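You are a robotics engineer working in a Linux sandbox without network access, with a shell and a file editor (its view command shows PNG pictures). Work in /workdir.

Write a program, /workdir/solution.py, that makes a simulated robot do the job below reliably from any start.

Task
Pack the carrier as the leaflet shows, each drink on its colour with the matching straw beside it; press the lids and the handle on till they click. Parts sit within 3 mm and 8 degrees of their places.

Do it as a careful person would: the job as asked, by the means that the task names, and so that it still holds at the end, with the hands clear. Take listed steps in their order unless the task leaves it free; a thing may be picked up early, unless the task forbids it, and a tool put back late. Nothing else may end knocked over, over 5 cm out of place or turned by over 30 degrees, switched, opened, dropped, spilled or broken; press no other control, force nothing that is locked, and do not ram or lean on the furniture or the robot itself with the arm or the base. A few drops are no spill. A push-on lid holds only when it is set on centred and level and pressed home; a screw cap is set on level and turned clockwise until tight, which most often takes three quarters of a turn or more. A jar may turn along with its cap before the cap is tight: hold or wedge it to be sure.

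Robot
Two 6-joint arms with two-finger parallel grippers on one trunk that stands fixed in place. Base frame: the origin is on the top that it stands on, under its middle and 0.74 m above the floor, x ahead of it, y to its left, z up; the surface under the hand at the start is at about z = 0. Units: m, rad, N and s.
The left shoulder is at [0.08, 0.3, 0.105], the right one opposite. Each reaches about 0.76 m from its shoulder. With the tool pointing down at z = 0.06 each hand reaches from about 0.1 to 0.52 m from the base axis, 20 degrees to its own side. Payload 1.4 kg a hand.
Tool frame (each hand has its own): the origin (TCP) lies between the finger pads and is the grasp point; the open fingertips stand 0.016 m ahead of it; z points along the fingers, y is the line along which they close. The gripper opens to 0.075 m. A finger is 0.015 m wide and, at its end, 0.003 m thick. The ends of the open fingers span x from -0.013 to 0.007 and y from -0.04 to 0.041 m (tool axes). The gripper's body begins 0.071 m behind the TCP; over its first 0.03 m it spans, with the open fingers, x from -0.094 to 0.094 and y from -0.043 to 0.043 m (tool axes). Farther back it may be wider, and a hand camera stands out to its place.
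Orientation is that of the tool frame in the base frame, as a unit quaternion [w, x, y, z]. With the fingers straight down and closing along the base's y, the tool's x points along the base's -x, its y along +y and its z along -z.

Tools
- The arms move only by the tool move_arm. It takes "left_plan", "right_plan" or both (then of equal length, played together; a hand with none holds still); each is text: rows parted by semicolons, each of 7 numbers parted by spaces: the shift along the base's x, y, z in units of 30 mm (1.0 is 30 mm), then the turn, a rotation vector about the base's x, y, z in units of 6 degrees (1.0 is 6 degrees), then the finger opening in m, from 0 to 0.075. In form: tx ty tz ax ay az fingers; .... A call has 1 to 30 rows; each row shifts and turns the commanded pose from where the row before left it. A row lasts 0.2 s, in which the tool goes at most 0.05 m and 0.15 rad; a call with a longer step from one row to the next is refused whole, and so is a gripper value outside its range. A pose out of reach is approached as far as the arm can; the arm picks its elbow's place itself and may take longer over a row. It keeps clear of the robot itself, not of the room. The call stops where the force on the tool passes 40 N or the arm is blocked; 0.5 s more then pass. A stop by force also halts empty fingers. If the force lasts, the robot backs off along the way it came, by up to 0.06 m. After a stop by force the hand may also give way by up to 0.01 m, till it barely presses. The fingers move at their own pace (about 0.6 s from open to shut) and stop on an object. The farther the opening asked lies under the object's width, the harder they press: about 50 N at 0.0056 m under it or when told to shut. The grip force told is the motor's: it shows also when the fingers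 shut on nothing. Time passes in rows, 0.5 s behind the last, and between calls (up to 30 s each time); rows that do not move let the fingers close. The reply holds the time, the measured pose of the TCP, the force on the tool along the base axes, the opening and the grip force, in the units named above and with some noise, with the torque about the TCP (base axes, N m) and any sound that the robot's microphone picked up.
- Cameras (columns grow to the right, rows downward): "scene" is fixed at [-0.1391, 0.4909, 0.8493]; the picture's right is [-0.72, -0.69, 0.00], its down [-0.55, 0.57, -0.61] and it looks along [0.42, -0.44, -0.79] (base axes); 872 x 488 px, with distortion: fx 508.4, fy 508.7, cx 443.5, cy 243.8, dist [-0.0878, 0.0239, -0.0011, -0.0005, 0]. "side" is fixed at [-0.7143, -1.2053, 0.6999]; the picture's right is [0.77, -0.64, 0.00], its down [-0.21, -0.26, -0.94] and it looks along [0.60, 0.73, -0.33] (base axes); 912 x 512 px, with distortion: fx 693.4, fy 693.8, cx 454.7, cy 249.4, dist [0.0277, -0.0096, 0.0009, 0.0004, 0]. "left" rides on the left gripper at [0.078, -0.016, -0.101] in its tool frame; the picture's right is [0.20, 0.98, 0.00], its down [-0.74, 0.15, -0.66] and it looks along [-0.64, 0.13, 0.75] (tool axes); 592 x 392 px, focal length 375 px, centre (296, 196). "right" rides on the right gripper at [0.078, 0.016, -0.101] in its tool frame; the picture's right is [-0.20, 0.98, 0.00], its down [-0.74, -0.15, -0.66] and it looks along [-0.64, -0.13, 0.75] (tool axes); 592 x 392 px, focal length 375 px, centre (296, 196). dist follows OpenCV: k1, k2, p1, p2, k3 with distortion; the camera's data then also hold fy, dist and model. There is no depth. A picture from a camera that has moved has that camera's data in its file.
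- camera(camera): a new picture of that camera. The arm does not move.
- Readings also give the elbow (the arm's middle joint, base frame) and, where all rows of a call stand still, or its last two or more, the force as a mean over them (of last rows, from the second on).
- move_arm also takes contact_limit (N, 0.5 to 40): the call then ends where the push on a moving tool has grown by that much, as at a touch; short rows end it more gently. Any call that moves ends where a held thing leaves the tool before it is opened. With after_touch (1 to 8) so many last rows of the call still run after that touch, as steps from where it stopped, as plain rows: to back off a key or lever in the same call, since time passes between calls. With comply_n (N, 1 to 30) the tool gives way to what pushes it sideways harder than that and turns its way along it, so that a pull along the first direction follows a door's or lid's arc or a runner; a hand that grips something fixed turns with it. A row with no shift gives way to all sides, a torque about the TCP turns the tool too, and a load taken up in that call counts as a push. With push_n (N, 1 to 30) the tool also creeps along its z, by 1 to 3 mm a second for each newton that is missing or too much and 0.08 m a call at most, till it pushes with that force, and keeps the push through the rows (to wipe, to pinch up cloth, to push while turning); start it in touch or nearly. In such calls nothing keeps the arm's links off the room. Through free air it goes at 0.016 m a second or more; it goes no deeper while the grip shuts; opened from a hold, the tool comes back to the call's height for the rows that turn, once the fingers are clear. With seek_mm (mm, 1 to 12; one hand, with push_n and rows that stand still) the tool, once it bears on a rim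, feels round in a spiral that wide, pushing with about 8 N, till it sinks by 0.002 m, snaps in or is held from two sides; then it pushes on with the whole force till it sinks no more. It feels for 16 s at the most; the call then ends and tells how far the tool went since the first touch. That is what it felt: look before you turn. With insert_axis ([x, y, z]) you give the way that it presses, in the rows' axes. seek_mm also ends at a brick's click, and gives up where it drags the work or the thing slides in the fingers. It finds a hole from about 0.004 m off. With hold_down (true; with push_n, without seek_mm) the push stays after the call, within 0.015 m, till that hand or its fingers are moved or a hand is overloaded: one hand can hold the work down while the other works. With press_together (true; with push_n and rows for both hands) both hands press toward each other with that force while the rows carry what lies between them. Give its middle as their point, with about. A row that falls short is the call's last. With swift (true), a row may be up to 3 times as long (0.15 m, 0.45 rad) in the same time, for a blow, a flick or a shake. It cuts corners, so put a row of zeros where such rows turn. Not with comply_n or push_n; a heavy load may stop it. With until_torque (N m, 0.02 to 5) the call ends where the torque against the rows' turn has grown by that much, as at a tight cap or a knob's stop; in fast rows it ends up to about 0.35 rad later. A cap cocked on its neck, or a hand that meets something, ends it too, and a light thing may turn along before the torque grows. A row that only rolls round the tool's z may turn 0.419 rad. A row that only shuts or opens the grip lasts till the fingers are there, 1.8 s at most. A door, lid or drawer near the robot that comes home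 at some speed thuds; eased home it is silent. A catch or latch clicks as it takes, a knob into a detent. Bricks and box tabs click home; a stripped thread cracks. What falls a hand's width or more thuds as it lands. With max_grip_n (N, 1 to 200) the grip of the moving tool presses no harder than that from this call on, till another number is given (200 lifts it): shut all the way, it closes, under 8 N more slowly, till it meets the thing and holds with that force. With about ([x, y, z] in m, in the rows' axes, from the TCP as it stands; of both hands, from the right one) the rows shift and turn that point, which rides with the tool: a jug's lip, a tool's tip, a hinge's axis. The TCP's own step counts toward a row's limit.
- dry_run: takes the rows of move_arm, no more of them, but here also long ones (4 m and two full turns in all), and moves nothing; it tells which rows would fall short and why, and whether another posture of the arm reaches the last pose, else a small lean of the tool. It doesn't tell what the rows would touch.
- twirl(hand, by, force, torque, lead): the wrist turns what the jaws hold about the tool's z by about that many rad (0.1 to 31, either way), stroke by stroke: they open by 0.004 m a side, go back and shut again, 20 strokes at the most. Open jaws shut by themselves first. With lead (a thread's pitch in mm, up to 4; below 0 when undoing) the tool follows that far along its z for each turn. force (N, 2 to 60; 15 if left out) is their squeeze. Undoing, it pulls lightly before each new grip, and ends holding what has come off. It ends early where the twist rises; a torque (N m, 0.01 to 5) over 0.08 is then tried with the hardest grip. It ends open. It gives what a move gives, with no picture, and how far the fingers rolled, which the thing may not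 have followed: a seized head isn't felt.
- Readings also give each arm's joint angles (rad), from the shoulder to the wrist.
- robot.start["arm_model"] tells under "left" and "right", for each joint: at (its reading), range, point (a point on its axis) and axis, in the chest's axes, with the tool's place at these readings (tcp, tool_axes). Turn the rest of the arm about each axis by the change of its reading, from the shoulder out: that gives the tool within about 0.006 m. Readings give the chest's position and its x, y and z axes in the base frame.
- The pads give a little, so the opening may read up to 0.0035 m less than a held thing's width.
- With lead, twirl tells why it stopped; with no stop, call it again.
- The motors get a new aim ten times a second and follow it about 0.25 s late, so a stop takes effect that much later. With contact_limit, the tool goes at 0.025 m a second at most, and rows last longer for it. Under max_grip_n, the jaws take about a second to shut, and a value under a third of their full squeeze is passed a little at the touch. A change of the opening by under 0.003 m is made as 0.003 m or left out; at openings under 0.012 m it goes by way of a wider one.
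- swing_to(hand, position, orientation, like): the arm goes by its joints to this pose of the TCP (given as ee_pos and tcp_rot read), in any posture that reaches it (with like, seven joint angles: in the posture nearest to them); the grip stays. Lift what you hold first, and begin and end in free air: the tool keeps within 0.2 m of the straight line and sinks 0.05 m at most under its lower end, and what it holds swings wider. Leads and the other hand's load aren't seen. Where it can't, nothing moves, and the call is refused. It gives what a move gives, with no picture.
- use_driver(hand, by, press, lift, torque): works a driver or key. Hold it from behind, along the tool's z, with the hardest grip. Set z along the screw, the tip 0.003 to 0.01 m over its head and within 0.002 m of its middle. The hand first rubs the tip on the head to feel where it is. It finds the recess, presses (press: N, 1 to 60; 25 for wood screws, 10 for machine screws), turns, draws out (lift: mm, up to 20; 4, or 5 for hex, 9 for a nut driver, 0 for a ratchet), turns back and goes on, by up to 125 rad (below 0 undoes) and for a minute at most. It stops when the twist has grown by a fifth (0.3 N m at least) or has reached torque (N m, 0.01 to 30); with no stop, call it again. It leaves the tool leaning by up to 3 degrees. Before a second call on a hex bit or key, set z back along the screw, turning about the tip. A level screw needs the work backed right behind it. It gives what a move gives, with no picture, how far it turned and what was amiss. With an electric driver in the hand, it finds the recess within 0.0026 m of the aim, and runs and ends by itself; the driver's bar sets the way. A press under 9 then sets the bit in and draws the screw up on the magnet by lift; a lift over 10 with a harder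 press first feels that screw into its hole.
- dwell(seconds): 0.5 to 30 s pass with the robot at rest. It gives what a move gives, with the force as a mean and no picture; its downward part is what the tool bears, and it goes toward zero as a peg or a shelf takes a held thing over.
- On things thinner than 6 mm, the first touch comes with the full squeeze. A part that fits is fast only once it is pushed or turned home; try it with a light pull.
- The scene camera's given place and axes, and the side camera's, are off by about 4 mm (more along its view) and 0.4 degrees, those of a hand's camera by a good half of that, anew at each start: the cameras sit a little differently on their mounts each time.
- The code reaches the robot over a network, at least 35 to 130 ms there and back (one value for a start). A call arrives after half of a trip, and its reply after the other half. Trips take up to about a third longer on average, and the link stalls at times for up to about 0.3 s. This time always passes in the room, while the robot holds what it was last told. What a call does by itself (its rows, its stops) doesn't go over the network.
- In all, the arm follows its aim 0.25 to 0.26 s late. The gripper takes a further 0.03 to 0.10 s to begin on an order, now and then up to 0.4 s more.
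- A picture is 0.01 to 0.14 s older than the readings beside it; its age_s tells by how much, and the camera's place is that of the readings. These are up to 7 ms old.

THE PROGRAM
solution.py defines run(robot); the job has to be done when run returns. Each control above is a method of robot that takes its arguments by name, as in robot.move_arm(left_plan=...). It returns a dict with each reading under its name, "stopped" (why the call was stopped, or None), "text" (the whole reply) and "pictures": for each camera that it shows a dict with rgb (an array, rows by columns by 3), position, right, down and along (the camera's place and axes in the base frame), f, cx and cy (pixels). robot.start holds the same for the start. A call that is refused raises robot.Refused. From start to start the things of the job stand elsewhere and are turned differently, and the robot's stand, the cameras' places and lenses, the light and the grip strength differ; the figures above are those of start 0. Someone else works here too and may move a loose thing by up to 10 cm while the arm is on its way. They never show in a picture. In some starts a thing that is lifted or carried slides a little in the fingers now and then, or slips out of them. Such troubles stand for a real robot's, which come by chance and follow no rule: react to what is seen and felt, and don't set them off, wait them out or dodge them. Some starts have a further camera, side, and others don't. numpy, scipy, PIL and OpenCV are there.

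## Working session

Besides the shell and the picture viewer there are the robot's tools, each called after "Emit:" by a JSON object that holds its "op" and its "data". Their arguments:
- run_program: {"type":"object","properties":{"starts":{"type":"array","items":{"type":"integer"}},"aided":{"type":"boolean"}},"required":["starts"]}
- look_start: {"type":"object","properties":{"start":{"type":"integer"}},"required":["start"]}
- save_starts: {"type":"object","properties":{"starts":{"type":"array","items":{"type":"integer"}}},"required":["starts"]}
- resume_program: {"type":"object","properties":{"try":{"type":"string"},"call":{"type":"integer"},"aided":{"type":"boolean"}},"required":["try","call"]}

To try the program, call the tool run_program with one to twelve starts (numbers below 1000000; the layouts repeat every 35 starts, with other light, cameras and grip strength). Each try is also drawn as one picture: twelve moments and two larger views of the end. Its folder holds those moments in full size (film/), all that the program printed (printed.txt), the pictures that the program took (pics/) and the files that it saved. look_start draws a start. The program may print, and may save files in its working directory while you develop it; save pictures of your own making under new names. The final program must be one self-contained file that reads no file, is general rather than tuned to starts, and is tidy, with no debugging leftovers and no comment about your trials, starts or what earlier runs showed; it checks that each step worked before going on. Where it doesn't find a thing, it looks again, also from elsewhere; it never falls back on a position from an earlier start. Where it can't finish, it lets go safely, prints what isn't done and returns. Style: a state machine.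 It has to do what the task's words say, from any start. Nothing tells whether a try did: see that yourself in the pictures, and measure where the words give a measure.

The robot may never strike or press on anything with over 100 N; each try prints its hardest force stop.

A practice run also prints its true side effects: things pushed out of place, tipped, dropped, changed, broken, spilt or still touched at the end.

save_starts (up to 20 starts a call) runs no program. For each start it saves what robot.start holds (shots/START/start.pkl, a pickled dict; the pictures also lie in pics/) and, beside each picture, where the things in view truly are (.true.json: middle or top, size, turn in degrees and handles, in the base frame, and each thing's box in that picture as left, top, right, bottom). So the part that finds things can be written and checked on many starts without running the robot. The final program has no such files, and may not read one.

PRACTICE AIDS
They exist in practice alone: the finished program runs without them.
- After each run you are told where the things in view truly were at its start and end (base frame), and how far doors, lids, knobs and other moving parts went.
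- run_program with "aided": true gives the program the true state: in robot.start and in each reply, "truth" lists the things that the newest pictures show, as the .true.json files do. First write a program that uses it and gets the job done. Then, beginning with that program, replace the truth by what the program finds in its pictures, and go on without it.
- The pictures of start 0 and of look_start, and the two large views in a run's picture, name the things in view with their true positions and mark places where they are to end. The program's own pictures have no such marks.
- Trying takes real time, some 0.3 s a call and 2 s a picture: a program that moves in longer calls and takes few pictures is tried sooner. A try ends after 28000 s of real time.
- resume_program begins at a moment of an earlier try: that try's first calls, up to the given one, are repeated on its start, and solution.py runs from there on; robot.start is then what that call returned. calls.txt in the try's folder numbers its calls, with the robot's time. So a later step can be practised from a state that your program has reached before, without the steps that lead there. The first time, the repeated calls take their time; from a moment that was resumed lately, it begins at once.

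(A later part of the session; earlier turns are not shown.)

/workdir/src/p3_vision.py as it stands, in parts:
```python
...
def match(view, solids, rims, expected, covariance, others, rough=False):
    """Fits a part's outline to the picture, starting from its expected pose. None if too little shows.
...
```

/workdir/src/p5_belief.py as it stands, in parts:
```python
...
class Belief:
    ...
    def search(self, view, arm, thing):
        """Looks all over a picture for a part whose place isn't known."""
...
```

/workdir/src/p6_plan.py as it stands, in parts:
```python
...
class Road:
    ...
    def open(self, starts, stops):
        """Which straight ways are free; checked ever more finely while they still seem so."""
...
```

Emit:
{"op": "run_program", "data": {"starts": [151,152,153,154,155,156,157,158,159,160,161,162]}}

```text
start 151: the program ran to its end; ended at 843 s after 538 calls; force stops 0; side effects: none; picture: runs/038_start151/film.png
truly, at the start (base frame, m): cup carrier middle [0.321, 0.181, 0.022], turned 167.0 degrees; jelly drink middle [0.202, 0.495, 0.046], turned -100.0 degrees; wide straw middle [0.47, -0.085, 0.078], turned -90.0 degrees; jelly drink middle [0.305, 0.594, 0.046], turned -100.0 degrees; wide straw middle [0.47, 0.005, 0.078], turned -90.0 degrees; jelly drink middle [0.286, 0.481, 0.046], turned -100.0 degrees; wide straw middle [0.47, -0.13, 0.078], turned -90.0 degrees; jelly drink middle [0.221, 0.609, 0.046], turned -100.0 degrees; wide straw middle [0.47, -0.04, 0.078], turned -90.0 degrees; tall ice pack middle [0.399, 0.578, 0.038], turned -100.0 degrees; syrup bottle middle [0.379, 0.465, 0.039], turned -100.0 degrees; drink lid middle [0.265, -0.007, 0.014], turned -90.0 degrees; drink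 lid middle [0.265, -0.095, 0.014], turned -90.0 degrees; drink lid middle [0.36, -0.007, 0.014], turned -90.0 degrees; drink lid middle [0.36, -0.095, 0.014], turned -90.0 degrees; carrier handle middle [0.38, -0.18, 0.074], turned -90.0 degrees
truly, at the end (base frame, m): cup carrier middle [0.321, 0.181, 0.022], turned 167.0 degrees; jelly drink middle [0.37, 0.125, 0.05], turned 172.0 degrees; wide straw middle [0.415, 0.092, 0.082], turned -58.0 degrees; jelly drink middle [0.251, 0.153, 0.05], turned 170.0 degrees; wide straw middle [0.199, 0.141, 0.082], turned -44.0 degrees; jelly drink middle [0.389, 0.209, 0.05], turned -158.0 degrees; wide straw middle [0.445, 0.22, 0.082], turned -73.0 degrees; jelly drink middle [0.27, 0.235, 0.05], turned 175.0 degrees; wide straw middle [0.228, 0.27, 0.082], turned -58.0 degrees; tall ice pack middle [0.32, 0.181, 0.042], turned 167.0 degrees; syrup bottle middle [0.216, 0.205, 0.043], turned 172.0 degrees; drink lid middle [0.37, 0.125, 0.097], turned -102.0 degrees; drink lid middle [0.27, 0.235, 0.097], turned -12.0 degrees; drink lid middle [0.389, 0.209, 0.097], turned -25.0 degrees; drink lid middle [0.251, 0.153, 0.097], turned -29.0 degrees; carrier handle middle [0.321, 0.181, 0.078], turned -12.0 degrees
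handle: set down, to be taken up another way

start 152: the program ran to its end; ended at 879 s after 536 calls; force stops 0; side effects: none; picture: runs/038_start152/film.png
truly, at the start (base frame, m): cup carrier middle [0.325, 0.199, 0.022], turned -176.0 degrees; jelly drink middle [0.245, 0.436, 0.046], turned -72.0 degrees; wide straw middle [0.47, -0.085, 0.078], turned -90.0 degrees; jelly drink middle [0.29, 0.572, 0.046], turned -72.0 degrees; wide straw middle [0.47, 0.005, 0.078], turned -90.0 degrees; jelly drink middle [0.326, 0.463, 0.046], turned -72.0 degrees; wide straw middle [0.47, -0.13, 0.078], turned -90.0 degrees; jelly drink middle [0.209, 0.545, 0.046], turned -72.0 degrees; wide straw middle [0.47, -0.04, 0.078], turned -90.0 degrees; tall ice pack middle [0.38, 0.602, 0.038], turned -72.0 degrees; syrup bottle middle [0.416, 0.492, 0.039], turned -72.0 degrees; drink lid middle [0.265, -0.007, 0.014], turned -90.0 degrees; drink lid middle [0.265, -0.095, 0.014], turned -90.0 degrees; drink lid middle [0.36, -0.007, 0.014], turned -90.0 degrees; drink lid middle [0.36, -0.095, 0.014], turned -90.0 degrees; carrier handle middle [0.38, -0.18, 0.074], turned -90.0 degrees
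truly, at the end (base frame, m): cup carrier middle [0.326, 0.199, 0.022], turned -176.0 degrees; jelly drink middle [0.388, 0.162, 0.05], turned -127.0 degrees; wide straw middle [0.441, 0.141, 0.082], turned -40.0 degrees; jelly drink middle [0.266, 0.153, 0.05], turned -142.0 degrees; wide straw middle [0.219, 0.125, 0.082], turned -71.0 degrees; jelly drink middle [0.382, 0.247, 0.05], turned -112.0 degrees; wide straw middle [0.431, 0.273, 0.082], turned -115.0 degrees; jelly drink middle [0.26, 0.238, 0.05], turned -143.0 degrees; wide straw middle [0.21, 0.257, 0.082], turned -41.0 degrees; tall ice pack middle [0.325, 0.199, 0.042], turned -176.0 degrees; syrup bottle middle [0.219, 0.192, 0.043], turned -157.0 degrees; drink lid middle [0.382, 0.247, 0.097], turned -43.0 degrees; drink lid middle [0.266, 0.153, 0.097], turned -58.0 degrees; drink lid middle [0.388, 0.162, 0.097], turned -103.0 degrees; drink lid middle [0.26, 0.238, 0.097], turned -102.0 degrees; carrier handle middle [0.325, 0.199, 0.078], turned 4.0 degrees
looking round: the left arm fell short
handle: set down, to be taken up another way

start 153: the program ran to its end; ended at 938 s after 572 calls; force stops 0; side effects: none; picture: runs/038_start153/film.png
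truly, at the start (base frame, m): cup carrier middle [0.386, 0.226, 0.022], turned -87.0 degrees; jelly drink middle [0.238, 0.472, 0.046], turned -78.0 degrees; wide straw middle [0.47, -0.085, 0.078], turned -90.0 degrees; jelly drink middle [0.298, 0.602, 0.046], turned -78.0 degrees; wide straw middle [0.47, 0.005, 0.078], turned -90.0 degrees; jelly drink middle [0.322, 0.489, 0.046], turned -78.0 degrees; wide straw middle [0.47, -0.13, 0.078], turned -90.0 degrees; jelly drink middle [0.215, 0.585, 0.046], turned -78.0 degrees; wide straw middle [0.47, -0.04, 0.078], turned -90.0 degrees; tall ice pack middle [0.391, 0.621, 0.038], turned -78.0 degrees; syrup bottle middle [0.415, 0.509, 0.039], turned -78.0 degrees; drink lid middle [0.265, -0.007, 0.014], turned -90.0 degrees; drink lid middle [0.265, -0.095, 0.014], turned -90.0 degrees; drink lid middle [0.36, -0.007, 0.014], turned -90.0 degrees; drink lid middle [0.36, -0.095, 0.014], turned -90.0 degrees; carrier handle middle [0.38, -0.18, 0.074], turned -90.0 degrees
truly, at the end (base frame, m): cup carrier middle [0.386, 0.226, 0.022], turned -87.0 degrees; jelly drink middle [0.426, 0.29, 0.05], turned -120.0 degrees; wide straw middle [0.447, 0.34, 0.082], turned -72.0 degrees; jelly drink middle [0.431, 0.168, 0.05], turned -135.0 degrees; wide straw middle [0.458, 0.119, 0.082], turned -57.0 degrees; jelly drink middle [0.342, 0.285, 0.05], turned -105.0 degrees; wide straw middle [0.316, 0.334, 0.082], turned -27.0 degrees; jelly drink middle [0.346, 0.164, 0.05], turned -165.0 degrees; wide straw middle [0.325, 0.112, 0.082], turned -59.0 degrees; tall ice pack middle [0.386, 0.227, 0.042], turned -87.0 degrees; syrup bottle middle [0.391, 0.12, 0.043], turned -92.0 degrees; drink lid middle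 [0.426, 0.29, 0.097], turned -12.0 degrees; drink lid middle [0.342, 0.285, 0.097], turned -42.0 degrees; drink lid middle [0.431, 0.168, 0.097], turned -57.0 degrees; drink lid middle [0.346, 0.164, 0.097], turned -117.0 degrees; carrier handle middle [0.386, 0.226, 0.078], turned -87.0 degrees
handle: set down, to be taken up another way

start 154: the simulator could not run this start; take another

start 155: the program ran to its end; ended at 918 s after 537 calls; force stops 0; side effects: none; picture: runs/038_start155/film.png
truly, at the start (base frame, m): cup carrier middle [0.335, 0.055, 0.022], turned -174.0 degrees; jelly drink middle [0.26, 0.284, 0.046], turned -83.0 degrees; wide straw middle [0.47, -0.285, 0.078], turned -90.0 degrees; jelly drink middle [0.33, 0.409, 0.046], turned -83.0 degrees; wide straw middle [0.47, -0.195, 0.078], turned -90.0 degrees; jelly drink middle [0.344, 0.295, 0.046], turned -83.0 degrees; wide straw middle [0.47, -0.33, 0.078], turned -90.0 degrees; jelly drink middle [0.246, 0.399, 0.046], turned -83.0 degrees; wide straw middle [0.47, -0.24, 0.078], turned -90.0 degrees; tall ice pack middle [0.424, 0.421, 0.038], turned -83.0 degrees; syrup bottle middle [0.438, 0.306, 0.039], turned -83.0 degrees; drink lid middle [0.265, -0.207, 0.014], turned -90.0 degrees; drink lid middle [0.265, -0.295, 0.014], turned -90.0 degrees; drink lid middle [0.36, -0.207, 0.014], turned -90.0 degrees; drink lid middle [0.36, -0.295, 0.014], turned -90.0 degrees; carrier handle middle [0.38, -0.38, 0.074], turned -90.0 degrees
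truly, at the end (base frame, m): cup carrier middle [0.335, 0.055, 0.022], turned -174.0 degrees; jelly drink middle [0.401, 0.021, 0.05], turned -120.0 degrees; wide straw middle [0.452, 0.003, 0.082], turned -53.0 degrees; jelly drink middle [0.278, 0.008, 0.05], turned -151.0 degrees; wide straw middle [0.232, -0.022, 0.082], turned -54.0 degrees; jelly drink middle [0.392, 0.105, 0.05], turned -91.0 degrees; wide straw middle [0.438, 0.133, 0.082], turned -9.0 degrees; jelly drink middle [0.268, 0.092, 0.05], turned -166.0 degrees; wide straw middle [0.217, 0.109, 0.082], turned -53.0 degrees; tall ice pack middle [0.334, 0.056, 0.042], turned -174.0 degrees; syrup bottle middle [0.229, 0.043, 0.043], turned 178.0 degrees; drink lid middle [0.392, 0.105, 0.097], turned -82.0 degrees; drink lid middle [0.278, 0.008, 0.097], turned -54.0 degrees; drink lid middle [0.401, 0.021, 0.097], turned -86.0 degrees; drink lid middle [0.268, 0.092, 0.097], turned -10.0 degrees; carrier handle middle [0.335, 0.055, 0.078], turned 6.0 degrees

start 156: the program ran to its end; ended at 873 s after 533 calls; force stops 0; side effects: none; picture: runs/038_start156/film.png
truly, at the start (base frame, m): cup carrier middle [0.347, 0.208, 0.022], turned -89.0 degrees; jelly drink middle [0.191, 0.482, 0.046], turned -96.0 degrees; wide straw middle [0.47, -0.085, 0.078], turned -90.0 degrees; jelly drink middle [0.288, 0.587, 0.046], turned -96.0 degrees; wide straw middle [0.47, 0.005, 0.078], turned -90.0 degrees; jelly drink middle [0.276, 0.473, 0.046], turned -96.0 degrees; wide straw middle [0.47, -0.13, 0.078], turned -90.0 degrees; jelly drink middle [0.204, 0.597, 0.046], turned -96.0 degrees; wide straw middle [0.47, -0.04, 0.078], turned -90.0 degrees; tall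 ice pack middle [0.383, 0.577, 0.038], turned -96.0 degrees; syrup bottle middle [0.37, 0.463, 0.039], turned -96.0 degrees; drink lid middle [0.265, -0.007, 0.014], turned -90.0 degrees; drink lid middle [0.265, -0.095, 0.014], turned -90.0 degrees; drink lid middle [0.36, -0.007, 0.014], turned -90.0 degrees; drink lid middle [0.36, -0.095, 0.014], turned -90.0 degrees; carrier handle middle [0.38, -0.18, 0.074], turned -90.0 degrees
truly, at the end (base frame, m): cup carrier middle [0.347, 0.208, 0.022], turned -89.0 degrees; jelly drink middle [0.389, 0.27, 0.05], turned -125.0 degrees; wide straw middle [0.411, 0.321, 0.082], turned -89.0 degrees; jelly drink middle [0.391, 0.149, 0.05], turned -170.0 degrees; wide straw middle [0.415, 0.098, 0.082], turned -59.0 degrees; jelly drink middle [0.302, 0.268, 0.05], turned -155.0 degrees; wide straw middle [0.279, 0.317, 0.082], turned -14.0 degrees; jelly drink middle [0.305, 0.147, 0.05], turned 175.0 degrees; wide straw middle [0.284, 0.096, 0.082], turned -42.0 degrees; tall ice pack middle [0.347, 0.208, 0.042], turned -89.0 degrees; syrup bottle middle [0.35, 0.102, 0.043], turned -139.0 degrees; drink lid middle [0.389, 0.27, 0.097], turned -12.0 degrees; drink lid middle [0.305, 0.147, 0.097], turned -13.0 degrees; drink lid middle [0.391, 0.149, 0.097], turned -27.0 degrees; drink lid middle [0.302, 0.268, 0.097], turned -104.0 degrees; carrier handle middle [0.347, 0.208, 0.078], turned -89.0 degrees
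handle: set down, to be taken up another way

start 157: the simulator could not run this start; take another

start 158: the program ran to its end; ended at 1064 s after 649 calls; force stops 0; side effects: none; picture: runs/038_start158/film.png
truly, at the start (base frame, m): cup carrier middle [0.354, 0.221, 0.022], turned 76.0 degrees; jelly drink middle [0.23, 0.483, 0.046], turned -76.0 degrees; wide straw middle [0.47, -0.085, 0.078], turned -90.0 degrees; jelly drink middle [0.284, 0.615, 0.046], turned -76.0 degrees; wide straw middle [0.47, 0.005, 0.078], turned -90.0 degrees; jelly drink middle [0.313, 0.504, 0.046], turned -76.0 degrees; wide straw middle [0.47, -0.13, 0.078], turned -90.0 degrees; jelly drink middle [0.202, 0.594, 0.046], turned -76.0 degrees; wide straw middle [0.47, -0.04, 0.078], turned -90.0 degrees; tall ice pack middle [0.376, 0.639, 0.038], turned -76.0 degrees; syrup bottle middle [0.405, 0.527, 0.039], turned -76.0 degrees; drink lid middle [0.265, -0.007, 0.014], turned -90.0 degrees; drink lid middle [0.265, -0.095, 0.014], turned -90.0 degrees; drink lid middle [0.36, -0.007, 0.014], turned -90.0 degrees; drink lid middle [0.36, -0.095, 0.014], turned -90.0 degrees; carrier handle middle [0.38, -0.18, 0.074], turned -90.0 degrees
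truly, at the end (base frame, m): cup carrier middle [0.354, 0.221, 0.022], turned 76.0 degrees; jelly drink middle [0.297, 0.172, 0.05], turned -150.0 degrees; wide straw middle [0.264, 0.129, 0.082], turned -60.0 degrees; jelly drink middle [0.325, 0.29, 0.05], turned -135.0 degrees; wide straw middle [0.317, 0.345, 0.082], turned -34.0 degrees; jelly drink middle [0.38, 0.151, 0.05], turned -150.0 degrees; wide straw middle [0.392, 0.098, 0.082], turned -105.0 degrees; jelly drink middle [0.409, 0.27, 0.05], turned -133.0 degrees; wide straw middle [0.445, 0.313, 0.082], turned -89.0 degrees; tall ice pack middle [0.353, 0.221, 0.042], turned -104.0 degrees; syrup bottle middle [0.379, 0.324, 0.043], turned 63.0 degrees; drink lid middle [0.38, 0.151, 0.097], turned -29.0 degrees; drink lid middle [0.297, 0.172, 0.097], turned -74.0 degrees; drink lid middle [0.409, 0.27, 0.097], turned -45.0 degrees; drink lid middle [0.325, 0.29, 0.097], turned -89.0 degrees; carrier handle middle [0.354, 0.221, 0.078], turned -104.0 degrees
blue drink: the part has left the fingers
ice pack: the part has left the fingers
handle: set down, to be taken up another way

start 159: the program ran to its end; ended at 840 s after 501 calls; force stops 0; side effects: none; picture: runs/038_start159/film.png
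truly, at the start (base frame, m): cup carrier middle [0.36, 0.08, 0.022], turned 176.0 degrees; jelly drink middle [0.252, 0.356, 0.046], turned -84.0 degrees; wide straw middle [0.47, -0.235, 0.078], turned -90.0 degrees; jelly drink middle [0.325, 0.479, 0.046], turned -84.0 degrees; wide straw middle [0.47, -0.145, 0.078], turned -90.0 degrees; jelly drink middle [0.337, 0.365, 0.046], turned -84.0 degrees; wide straw middle [0.47, -0.28, 0.078], turned -90.0 degrees; jelly drink middle [0.241, 0.47, 0.046], turned -84.0 degrees; wide straw middle [0.47, -0.19, 0.078], turned -90.0 degrees; tall ice pack middle [0.42, 0.489, 0.038], turned -84.0 degrees; syrup bottle middle [0.431, 0.375, 0.039], turned -84.0 degrees; drink lid middle [0.265, -0.157, 0.014], turned -90.0 degrees; drink lid middle [0.265, -0.245, 0.014], turned -90.0 degrees; drink lid middle [0.36, -0.157, 0.014], turned -90.0 degrees; drink lid middle [0.36, -0.245, 0.014], turned -90.0 degrees; carrier handle middle [0.38, -0.33, 0.074], turned -90.0 degrees
truly, at the end (base frame, m): cup carrier middle [0.36, 0.08, 0.022], turned 176.0 degrees; jelly drink middle [0.417, 0.034, 0.05], turned -147.0 degrees; wide straw middle [0.465, 0.007, 0.082], turned -63.0 degrees; jelly drink middle [0.296, 0.043, 0.05], turned -163.0 degrees; wide straw middle [0.244, 0.023, 0.082], turned -79.0 degrees; jelly drink middle [0.423, 0.119, 0.05], turned -132.0 degrees; wide straw middle [0.476, 0.137, 0.082], turned -34.0 degrees; jelly drink middle [0.303, 0.128, 0.05], turned -147.0 degrees; wide straw middle [0.254, 0.154, 0.082], turned -93.0 degrees; tall ice pack middle [0.359, 0.08, 0.042], turned 176.0 degrees; syrup bottle middle [0.253, 0.088, 0.043], turned -178.0 degrees; drink lid middle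 [0.417, 0.034, 0.097], turned -49.0 degrees; drink lid middle [0.303, 0.128, 0.097], turned -36.0 degrees; drink lid middle [0.423, 0.119, 0.097], turned -108.0 degrees; drink lid middle [0.296, 0.043, 0.097], turned -34.0 degrees; carrier handle middle [0.36, 0.08, 0.078], turned -4.0 degrees

start 160: the program ran to its end; ended at 921 s after 597 calls; force stops 0; side effects: none; picture: runs/038_start160/film.png
truly, at the start (base frame, m): cup carrier middle [0.333, 0.191, 0.022], turned -6.0 degrees; jelly drink middle [0.186, 0.482, 0.046], turned -97.0 degrees; wide straw middle [0.47, -0.085, 0.078], turned -90.0 degrees; jelly drink middle [0.284, 0.586, 0.046], turned -97.0 degrees; wide straw middle [0.47, 0.005, 0.078], turned -90.0 degrees; jelly drink middle [0.27, 0.471, 0.046], turned -97.0 degrees; wide straw middle [0.47, -0.13, 0.078], turned -90.0 degrees; jelly drink middle [0.2, 0.596, 0.046], turned -97.0 degrees; wide straw middle [0.47, -0.04, 0.078], turned -90.0 degrees; tall ice pack middle [0.379, 0.574, 0.038], turned -97.0 degrees; syrup bottle middle [0.365, 0.46, 0.039], turned -97.0 degrees; drink lid middle [0.265, -0.007, 0.014], turned -90.0 degrees; drink lid middle [0.265, -0.095, 0.014], turned -90.0 degrees; drink lid middle [0.36, -0.007, 0.014], turned -90.0 degrees; drink lid middle [0.36, -0.095, 0.014], turned -90.0 degrees; carrier handle middle [0.38, -0.18, 0.074], turned -90.0 degrees
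truly, at the end (base frame, m): cup carrier middle [0.333, 0.191, 0.022], turned -6.0 degrees; jelly drink middle [0.276, 0.241, 0.05], turned -147.0 degrees; wide straw middle [0.23, 0.268, 0.082], turned -36.0 degrees; jelly drink middle [0.397, 0.228, 0.05], turned -148.0 degrees; wide straw middle [0.451, 0.245, 0.082], turned -36.0 degrees; jelly drink middle [0.268, 0.155, 0.05], turned -177.0 degrees; wide straw middle [0.217, 0.136, 0.082], turned -51.0 degrees; jelly drink middle [0.389, 0.143, 0.05], turned -177.0 degrees; wide straw middle [0.437, 0.113, 0.082], turned -51.0 degrees; tall ice pack middle [0.333, 0.192, 0.042], turned 174.0 degrees; syrup bottle middle [0.439, 0.18, 0.043], turned -132.0 degrees; drink lid middle [0.389, 0.143, 0.097], turned -51.0 degrees; drink lid middle [0.276, 0.241, 0.097], turned -36.0 degrees; drink lid middle [0.397, 0.228, 0.097], turned -65.0 degrees; drink lid middle [0.268, 0.155, 0.097], turned -110.0 degrees; carrier handle middle [0.333, 0.191, 0.078], turned -6.0 degrees
lid of the green drink: the part isn't where it was
yellow straw: the part doesn't go in, and the other hand can't see it there
yellow straw: the part doesn't go in, and the other hand can't see it there
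handle: set down, to be taken up another way

start 161: the program ran to its end; ended at 813 s after 508 calls; force stops 0; side effects: none; picture: runs/038_start161/film.png
truly, at the start (base frame, m): cup carrier middle [0.353, 0.205, 0.022], turned -90.0 degrees; jelly drink middle [0.256, 0.466, 0.046], turned -89.0 degrees; wide straw middle [0.47, -0.085, 0.078], turned -90.0 degrees; jelly drink middle [0.339, 0.583, 0.046], turned -89.0 degrees; wide straw middle [0.47, 0.005, 0.078], turned -90.0 degrees; jelly drink middle [0.341, 0.468, 0.046], turned -89.0 degrees; wide straw middle [0.47, -0.13, 0.078], turned -90.0 degrees; jelly drink middle [0.254, 0.581, 0.046], turned -89.0 degrees; wide straw middle [0.47, -0.04, 0.078], turned -90.0 degrees; tall ice pack middle [0.434, 0.585, 0.038], turned -89.0 degrees; syrup bottle middle [0.436, 0.47, 0.039], turned -89.0 degrees; drink lid middle [0.265, -0.007, 0.014], turned -90.0 degrees; drink lid middle [0.265, -0.095, 0.014], turned -90.0 degrees; drink lid middle [0.36, -0.007, 0.014], turned -90.0 degrees; drink lid middle [0.36, -0.095, 0.014], turned -90.0 degrees; carrier handle middle [0.38, -0.18, 0.074], turned -90.0 degrees
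truly, at the end (base frame, m): cup carrier middle [0.353, 0.205, 0.022], turned -90.0 degrees; jelly drink middle [0.394, 0.267, 0.05], turned -117.0 degrees; wide straw middle [0.418, 0.316, 0.082], turned -75.0 degrees; jelly drink middle [0.395, 0.144, 0.05], turned -164.0 degrees; wide straw middle [0.419, 0.094, 0.082], turned -59.0 degrees; jelly drink middle [0.309, 0.266, 0.05], turned -117.0 degrees; wide straw middle [0.287, 0.316, 0.082], turned -14.0 degrees; jelly drink middle [0.309, 0.144, 0.05], turned -179.0 degrees; wide straw middle [0.287, 0.094, 0.082], turned -60.0 degrees; tall ice pack middle [0.352, 0.205, 0.042], turned -90.0 degrees; syrup bottle middle [0.353, 0.099, 0.043], turned -119.0 degrees; drink lid middle [0.394, 0.267, 0.097], turned -44.0 degrees; drink lid middle [0.309, 0.144, 0.097], turned 44.0 degrees; drink lid middle [0.395, 0.144, 0.097], turned -30.0 degrees; drink lid middle [0.309, 0.266, 0.097], turned -105.0 degrees; carrier handle middle [0.353, 0.205, 0.078], turned -90.0 degrees
handle: set down, to be taken up another way

start 162: the program ran to its end; ended at 832 s after 537 calls; force stops 0; side effects: none; picture: runs/038_start162/film.png
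truly, at the start (base frame, m): cup carrier middle [0.376, 0.202, 0.022], turned -89.0 degrees; jelly drink middle [0.225, 0.476, 0.046], turned -92.0 degrees; wide straw middle [0.47, -0.085, 0.078], turned -90.0 degrees; jelly drink middle [0.314, 0.588, 0.046], turned -92.0 degrees; wide straw middle [0.47, 0.005, 0.078], turned -90.0 degrees; jelly drink middle [0.31, 0.473, 0.046], turned -92.0 degrees; wide straw middle [0.47, -0.13, 0.078], turned -90.0 degrees; jelly drink middle [0.229, 0.591, 0.046], turned -92.0 degrees; wide straw middle [0.47, -0.04, 0.078], turned -90.0 degrees; tall ice pack middle [0.409, 0.584, 0.038], turned -92.0 degrees; syrup bottle middle [0.405, 0.469, 0.039], turned -92.0 degrees; drink lid middle [0.265, -0.007, 0.014], turned -90.0 degrees; drink lid middle [0.265, -0.095, 0.014], turned -90.0 degrees; drink lid middle [0.36, -0.007, 0.014], turned -90.0 degrees; drink lid middle [0.36, -0.095, 0.014], turned -90.0 degrees; carrier handle middle [0.38, -0.18, 0.074], turned -90.0 degrees
truly, at the end (base frame, m): cup carrier middle [0.376, 0.202, 0.022], turned -89.0 degrees; jelly drink middle [0.417, 0.264, 0.05], turned -135.0 degrees; wide straw middle [0.44, 0.315, 0.082], turned -89.0 degrees; jelly drink middle [0.419, 0.142, 0.05], turned -163.0 degrees; wide straw middle [0.445, 0.093, 0.082], turned -58.0 degrees; jelly drink middle [0.331, 0.262, 0.05], turned -136.0 degrees; wide straw middle [0.308, 0.312, 0.082], turned -28.0 degrees; jelly drink middle [0.334, 0.141, 0.05], turned 179.0 degrees; wide straw middle [0.313, 0.089, 0.082], turned -59.0 degrees; tall ice pack middle [0.375, 0.202, 0.042], turned -89.0 degrees; syrup bottle middle [0.38, 0.095, 0.043], turned -106.0 degrees; drink lid middle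 [0.417, 0.264, 0.097], turned -40.0 degrees; drink lid middle [0.331, 0.262, 0.097], turned -43.0 degrees; drink lid middle [0.419, 0.142, 0.097], turned -58.0 degrees; drink lid middle [0.334, 0.141, 0.097], turned -104.0 degrees; carrier handle middle [0.376, 0.202, 0.078], turned -89.0 degrees
handle: set down, to be taken up another way
```

```bash
cd /workdir && cat chk.py && python chk.py <<'E'
151: 321 181 167|370 125 251 153 389 209 270 235|415 92 199 141 445 220 228 270|320 181 167|216 205|370 125 270 235 389 209 251 153|321 181 -12
152: 326 199 -176|388 162 266 153 382 247 260 238|441 141 219 125 431 273 210 257|325 199 -176|219 192|382 247 266 153 388 162 260 238|325 199 4
153: 386 226 -87|426 290 431 168 342 285 346 164|447 340 458 119 316 334 325 112|386 227 -87|391 120|426 290 342 285 431 168 346 164|386 226 -87
155: 335 55 -174|401 21 278 8 392 105 268 92|452 3 232 -22 438 133 217 109|334 56 -174|229 43|392 105 278 8 401 21 268 92|335 55 6
156: 347 208 -89|389 270 391 149 302 268 305 147|411 321 415 98 279 317 284 96|347 208 -89|350 102|389 270 305 147 391 149 302 268|347 208 -89
158: 354 221 76|297 172 325 290 380 151 409 270|264 129 317 345 392 98 445 313|353 221 -104|379 324|380 151 297 172 409 270 325 290|354 221 -104
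159: 360 80 176|417 34 296 43 423 119 303 128|465 7 244 23 476 137 254 154|359 80 176|253 88|417 34 303 128 423 119 296 43|360 80 -4
160: 333 191 -6|276 241 397 228 268 155 389 143|230 268 451 245 217 136 437 113|333 192 174|439 180|389 143 276 241 397 228 268 155|333 191 -6
161: 353 205 -90|394 267 395 144 309 266 309 144|418 316 419 94 287 316 287 94|352 205 -90|353 99|394 267 309 144 395 144 309 266|353 205 -90
162: 376 202 -89|417 264 419 142 331 262 334 141|440 315 445 93 308 312 313 89|375 202 -89|380 95|417 264 331 262 419 142 334 141|376 202 -89
E
```

```text
import numpy as np,sys
# start: carrier x y yaw | 4 drinks | 4 straws | pack x y yaw | bottle | lids | handle x y yaw   (mm)
def check(text):
    for line in text.strip().splitlines():
        n,rest=line.split(':'); g=[np.array(p.split(),float) for p in rest.split('|')]
        c,d,s,p,b,l,h=g; a=np.radians(c[2]); R=np.array([[np.cos(a),-np.sin(a)],[np.sin(a),np.cos(a)]])
        loc=lambda v:(v.reshape(-1,2)-c[:2])@R
        sg=np.array([(1,1),(1,-1),(-1,-1),(-1,1)])
        D,S=loc(d),loc(s)
        e=lambda P,at:np.linalg.norm(np.abs(P)-at,axis=1)
        lids=[np.linalg.norm(d.reshape(-1,2)-x,axis=1).min() for x in l.reshape(-1,2)]
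        ang=lambda y:abs((y-c[2]+90)%180-90)
        print(n,'drink %.1f straw %.1f pack %.1f bottle %.1f lid %.1f handle %.1f mm; turn %.0f %.0f deg'%(e(D,(61,43)).max(),np.nanmax(e(S,(111,66))),np.linalg.norm(loc(p[:2])),np.linalg.norm(loc(b)-(107,0)),max(lids),np.linalg.norm(loc(h[:2])),ang(p[2]),ang(h[2])),
              'corners',''.join('+' if x>0 else '-' for x in D.ravel()),'straws match',bool(np.all((np.sign(D)==np.sign(S))|np.isnan(S))))
if __name__=='__main__': check(sys.stdin.read())
151 drink 2.0 straw 1.2 pack 1.0 bottle 0.7 lid 0.0 handle 0.0 mm; turn 0 1 deg corners -+++--+- straws match True
152 drink 2.5 straw 1.2 pack 1.0 bottle 0.5 lid 0.0 handle 1.0 mm; turn 0 0 deg corners -+++--+- straws match True
153 drink 2.2 straw 1.8 pack 1.0 bottle 1.0 lid 0.0 handle 0.0 mm; turn 0 0 deg corners -+++--+- straws match True
155 drink 2.5 straw 2.1 pack 1.4 bottle 0.9 lid 0.0 handle 0.0 mm; turn 0 0 deg corners -+++--+- straws match True
156 drink 1.2 straw 1.1 pack 0.0 bottle 1.5 lid 0.0 handle 0.0 mm; turn 0 0 deg corners -+++--+- straws match True
158 drink 2.1 straw 1.1 pack 1.0 bottle 1.2 lid 0.0 handle 0.0 mm; turn 0 0 deg corners -+++--+- straws match True
159 drink 1.6 straw 1.3 pack 1.0 bottle 0.6 lid 0.0 handle 0.0 mm; turn 0 0 deg corners -+++--+- straws match True
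160 drink 1.3 straw 1.6 pack 1.0 bottle 0.5 lid 0.0 handle 0.0 mm; turn 0 0 deg corners -+++--+- straws match True
161 drink 2.2 straw 1.0 pack 1.0 bottle 1.0 lid 0.0 handle 0.0 mm; turn 0 0 deg corners -+++--+- straws match True
162 drink 1.1 straw 1.4 pack 1.0 bottle 2.1 lid 0.0 handle 0.0 mm; turn 0 0 deg corners -+++--+- straws match True
```

View /workdir/runs/038_start160/film.png

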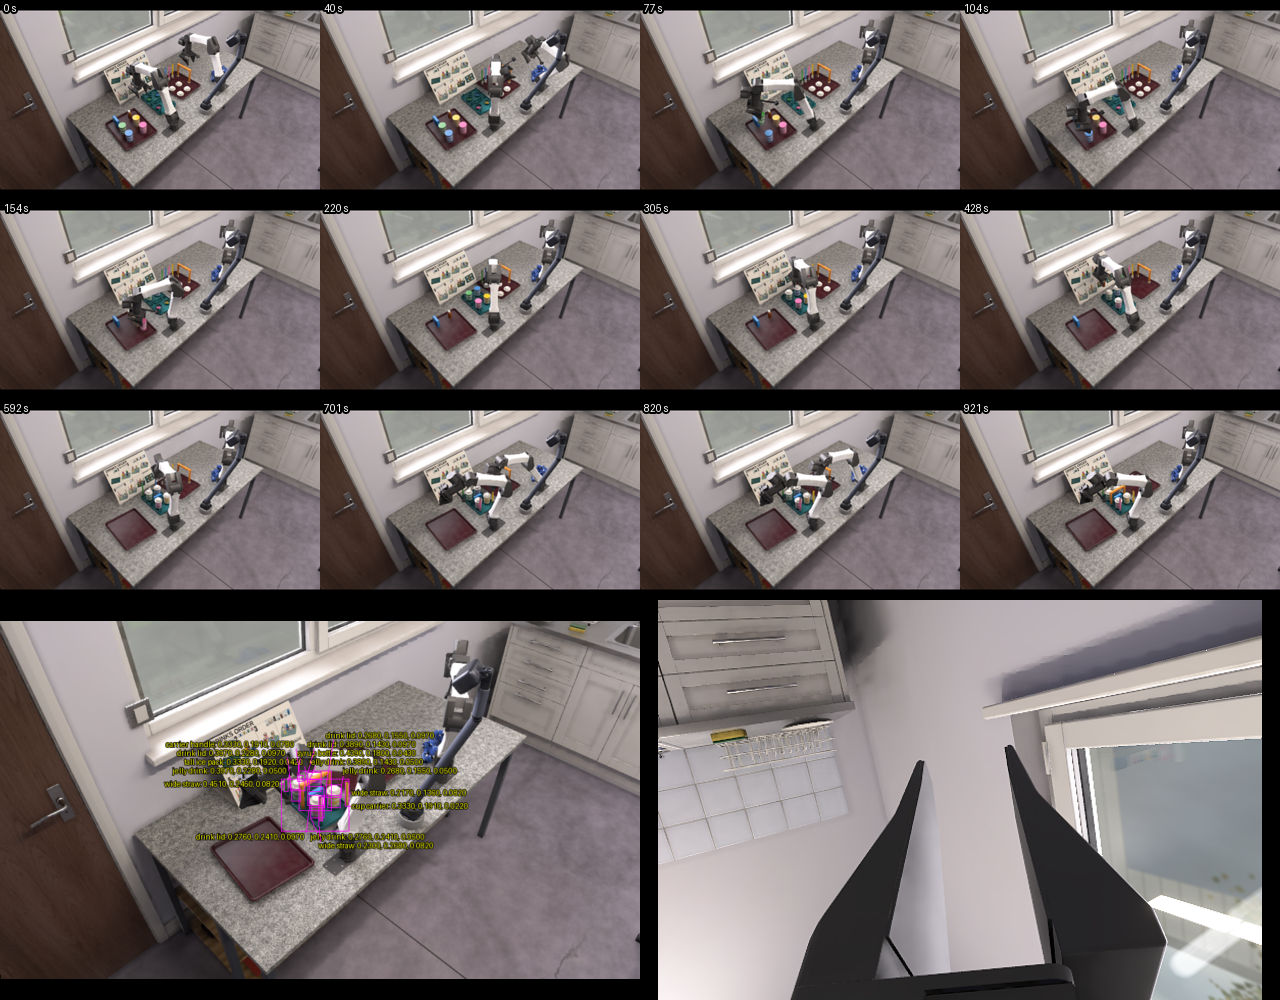

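View /workdir/runs/038_start158/film.png

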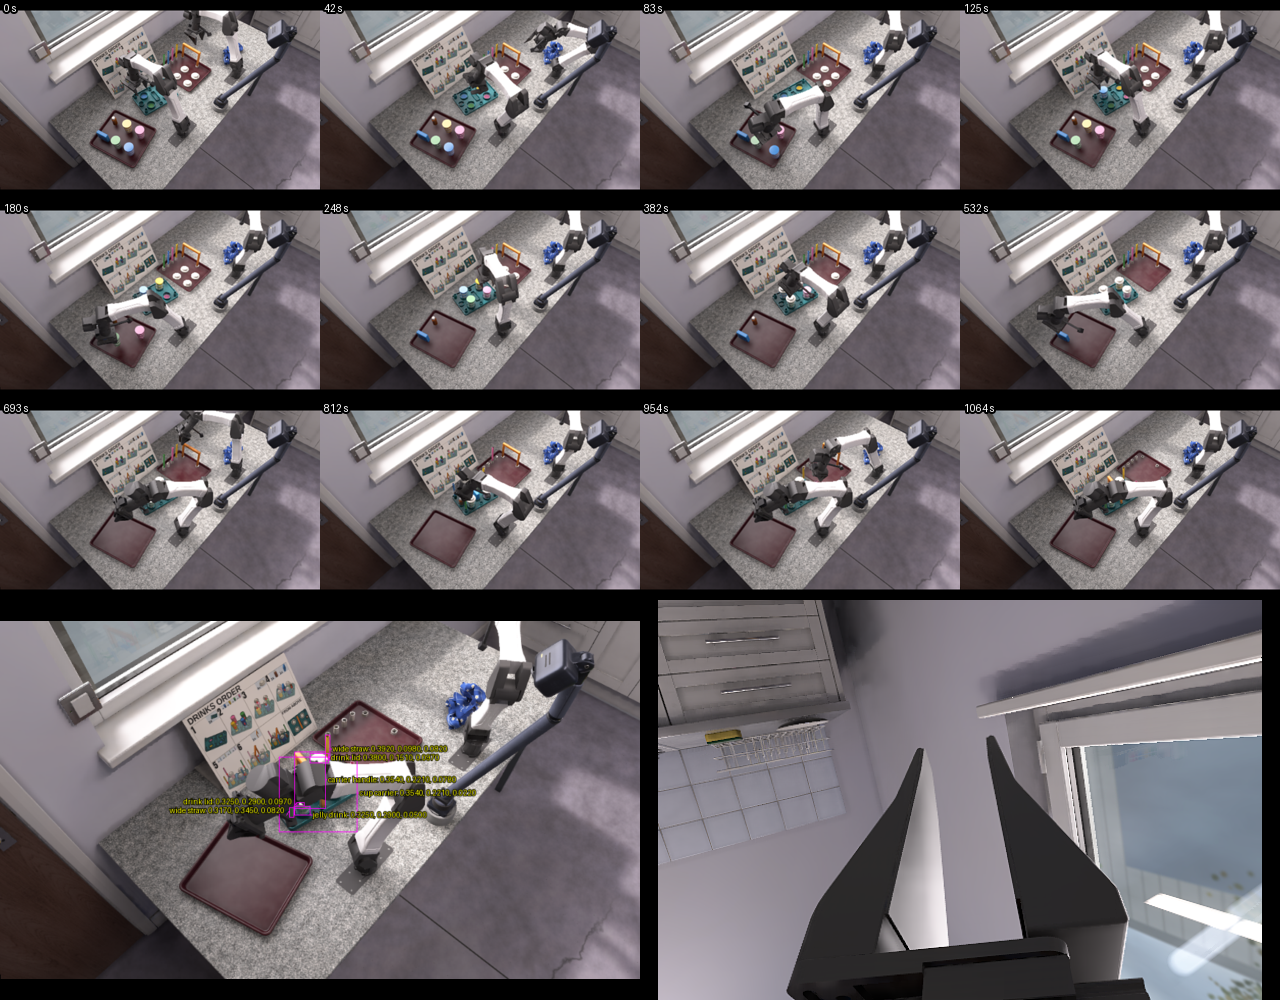

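```bash
cd /workdir && cat > an79.py <<'E'
import glob,re,numpy as np
np.set_printoptions(precision=1,suppress=True,linewidth=200)
rows=[]
for f in sorted(glob.glob('runs/0[23]*/log.txt')):
    run=f.split('/')[1]
    if int(run[:3])<26 or int(run[:3]) in(30,31,32,36,37): continue
    cur=None
    for l in open(f):
        m=re.match(r'([A-Z_]+) call (\d+) t \d+ (\w+ straw) (left|right) lean (-?\d+) grip \(0, 0, (\d+)\)',l)
        if m:
            if m[1]=='GRASP': cur=dict(run=run,n=int(m[2]),name=m[3],arm=m[4],lean=int(m[5]),grip=int(m[6]),miss=0,show=0,pos=None,errs=[],aside=0);rows.append(cur)
            elif cur and m[1]=='WITHDRAW':cur['miss']+=1
            elif cur and m[1]=='SHOW':cur['show']+=1
            elif cur and m[1]=='INSERT':cur['errs'].append(cur.get('last'))
            if cur:cur['state']=m[1]
        elif l[0].isupper() and ' call ' in l: cur=None
        elif cur and l.startswith('  look'):
            m=re.search(r'true \[([^\]]*)\] tilt (\S+).*err-vs-host \[([^\]]*)\].*doubt \[([^\]]*)\]',l)
            if m and cur['state']=='ALIGN':
                cur['pos']=np.array(m[1].split(),float)[:2];cur['last']=(np.array(m[3].split(),float),m[2],np.array(m[4].split(),float))
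                cur['aside']+=l.split()[2]!=cur['arm']
print(len(rows),'misses',np.bincount([r['miss'] for r in rows]))
for r in rows:
    if r['miss']>=1:print(r['run'],r['n'],r['name'],r['arm'],'lean',r['lean'],'grip',r['grip'],'miss',r['miss'],'show',r['show'],'aside',r['aside'],r['pos'],[e and e[0][:2] for e in r['errs']][:4])
near=[r for r in rows if r['pos'] is not None and r['pos'][0]<235]
print('near',len(near),np.bincount([r['miss'] for r in near]))
for g in (70,85,100,115,135):print(g,np.bincount([r['miss'] for r in rows if r['grip']==g]))
E
python an79.py | sed 's/array//g'
```

```text
190 misses [165  19   3   1   0   0   0   1   1]
026_start88 314 blue straw left lean 45 grip 135 miss 1 show 0 aside 2 [444. 312.] [([-0.1, -0.2]), ([ 0. , -0.6])]
026_start89 321 yellow straw right lean 53 grip 135 miss 2 show 0 aside 3 [476. 137.] [([-0.1,  0.4]), ([0.3, 0. ])]
026_start90 324 green straw left lean 38 grip 115 miss 1 show 0 aside 2 [450. 243.] [([ 0.1, -0.1]), ([-0.6,  0.6])]
027_start101 358 pink straw right lean 45 grip 115 miss 1 show 0 aside 2 [432. 127.] [([-0.5,  1.2])]
027_start101 406 blue straw right lean 45 grip 115 miss 2 show 1 aside 0 [217. 267.] [([-0.9, -0.7]), ([-0.2, -2.5]), ([-0.8, -1.1])]
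027_start102 381 pink straw right lean 60 grip 115 miss 1 show 0 aside 0 [215. 315.] [([ 0. , -1.2])]
027_start104 391 blue straw right lean 45 grip 115 miss 1 show 0 aside 0 [215. 270.] [([-1.9, -2.1]), ([-2.1, -2.7])]
027_start94 345 green straw left lean 38 grip 115 miss 1 show 0 aside 2 [450. 231.] [([0.2, 1.2]), ([-0.2,  0.9])]
027_start94 436 pink straw left lean 45 grip 115 miss 1 show 0 aside 2 [229. 268.] [([-0.3,  0.5]), ([0.2, 0.7])]
027_start94 501 yellow straw right lean 22 grip 115 miss 7 show 3 aside 1 [ 472. -134.] [([-0.7, -0.5]), ([-1.9, -2. ]), ([-2.7, -2.6]), ([-2.9, -2.4])]
027_start95 375 green straw right lean 45 grip 100 miss 1 show 0 aside 2 [402. 158.] [([ 1.1, -0.2]), ([ 0.9, -0. ])]
027_start98 372 green straw left lean 30 grip 115 miss 1 show 0 aside 2 [413. 100.] [([0.6, 0.2]), ([ 1. , -0.3])]
028_start105 479 blue straw right lean 30 grip 135 miss 1 show 0 aside 2 [259. 141.] [([0.7, 1.1])]
028_start105 531 green straw right lean 15 grip 100 miss 2 show 0 aside 2 [223.  19.] [([-0.4,  2.3]), ([-0.4,  1.8]), ([-0.4,  1.2])]
028_start106 369 pink straw right lean 53 grip 115 miss 1 show 0 aside 2 [455. 161.] [([ 0.6, -1.1]), ([ 0.7, -1.6])]
028_start108 421 yellow straw left lean 45 grip 100 miss 1 show 0 aside 2 [443. 338.] [([0. , 0.6]), ([-0.1,  1.5])]
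028_start111 331 pink straw right lean 38 grip 135 miss 1 show 0 aside 2 [424.  69.] [([-0.7, -0.8]), ([-0.1, -0.9])]
028_start112 388 blue straw right lean 22 grip 100 miss 1 show 0 aside 2 [278. 108.] [([ 0.4, -0.8]), ([-0.8, -0.5])]
029_start116 334 pink straw right lean 38 grip 135 miss 3 show 0 aside 4 [416.  93.] [([-1.4, -0.5]), ([-0.9, -0.2]), ([-1.1, -0.6])]
029_start117 350 pink straw right lean 45 grip 115 miss 1 show 0 aside 2 [441. 140.] [([ 0.9, -1.1]), ([ 0.3, -0.5])]
029_start117 440 green straw left lean 38 grip 115 miss 1 show 0 aside 2 [216. 129.] [([-0.3, -0.4]), ([ 0.1, -0.3])]
029_start123 368 green straw left lean 30 grip 100 miss 1 show 0 aside 2 [313. 344.] [([-0.3,  0. ]), ([-0.3, -0.9])]
029_start123 430 pink straw right lean 22 grip 100 miss 1 show 0 aside 2 [262. 129.] [([-0.1, -0.6]), ([ 0.5, -0.7])]
029_start124 435 pink straw right lean 38 grip 135 miss 1 show 0 aside 2 [463.   8.] [([0.5, 1.2])]
029_start125 434 yellow straw right lean 22 grip 115 miss 8 show 3 aside 2 [ 471. -130.] [([-1.9,  0.5]), ([-1.5, -0.2]), ([-2.2,  0.7]), ([-1.4,  0.3])]
near 34 [28  4  2]
70 [7]
85 [14]
100 [39  5  1]
115 [59 10  1  0  0  0  0  1  1]
135 [46  4  1  1]
```

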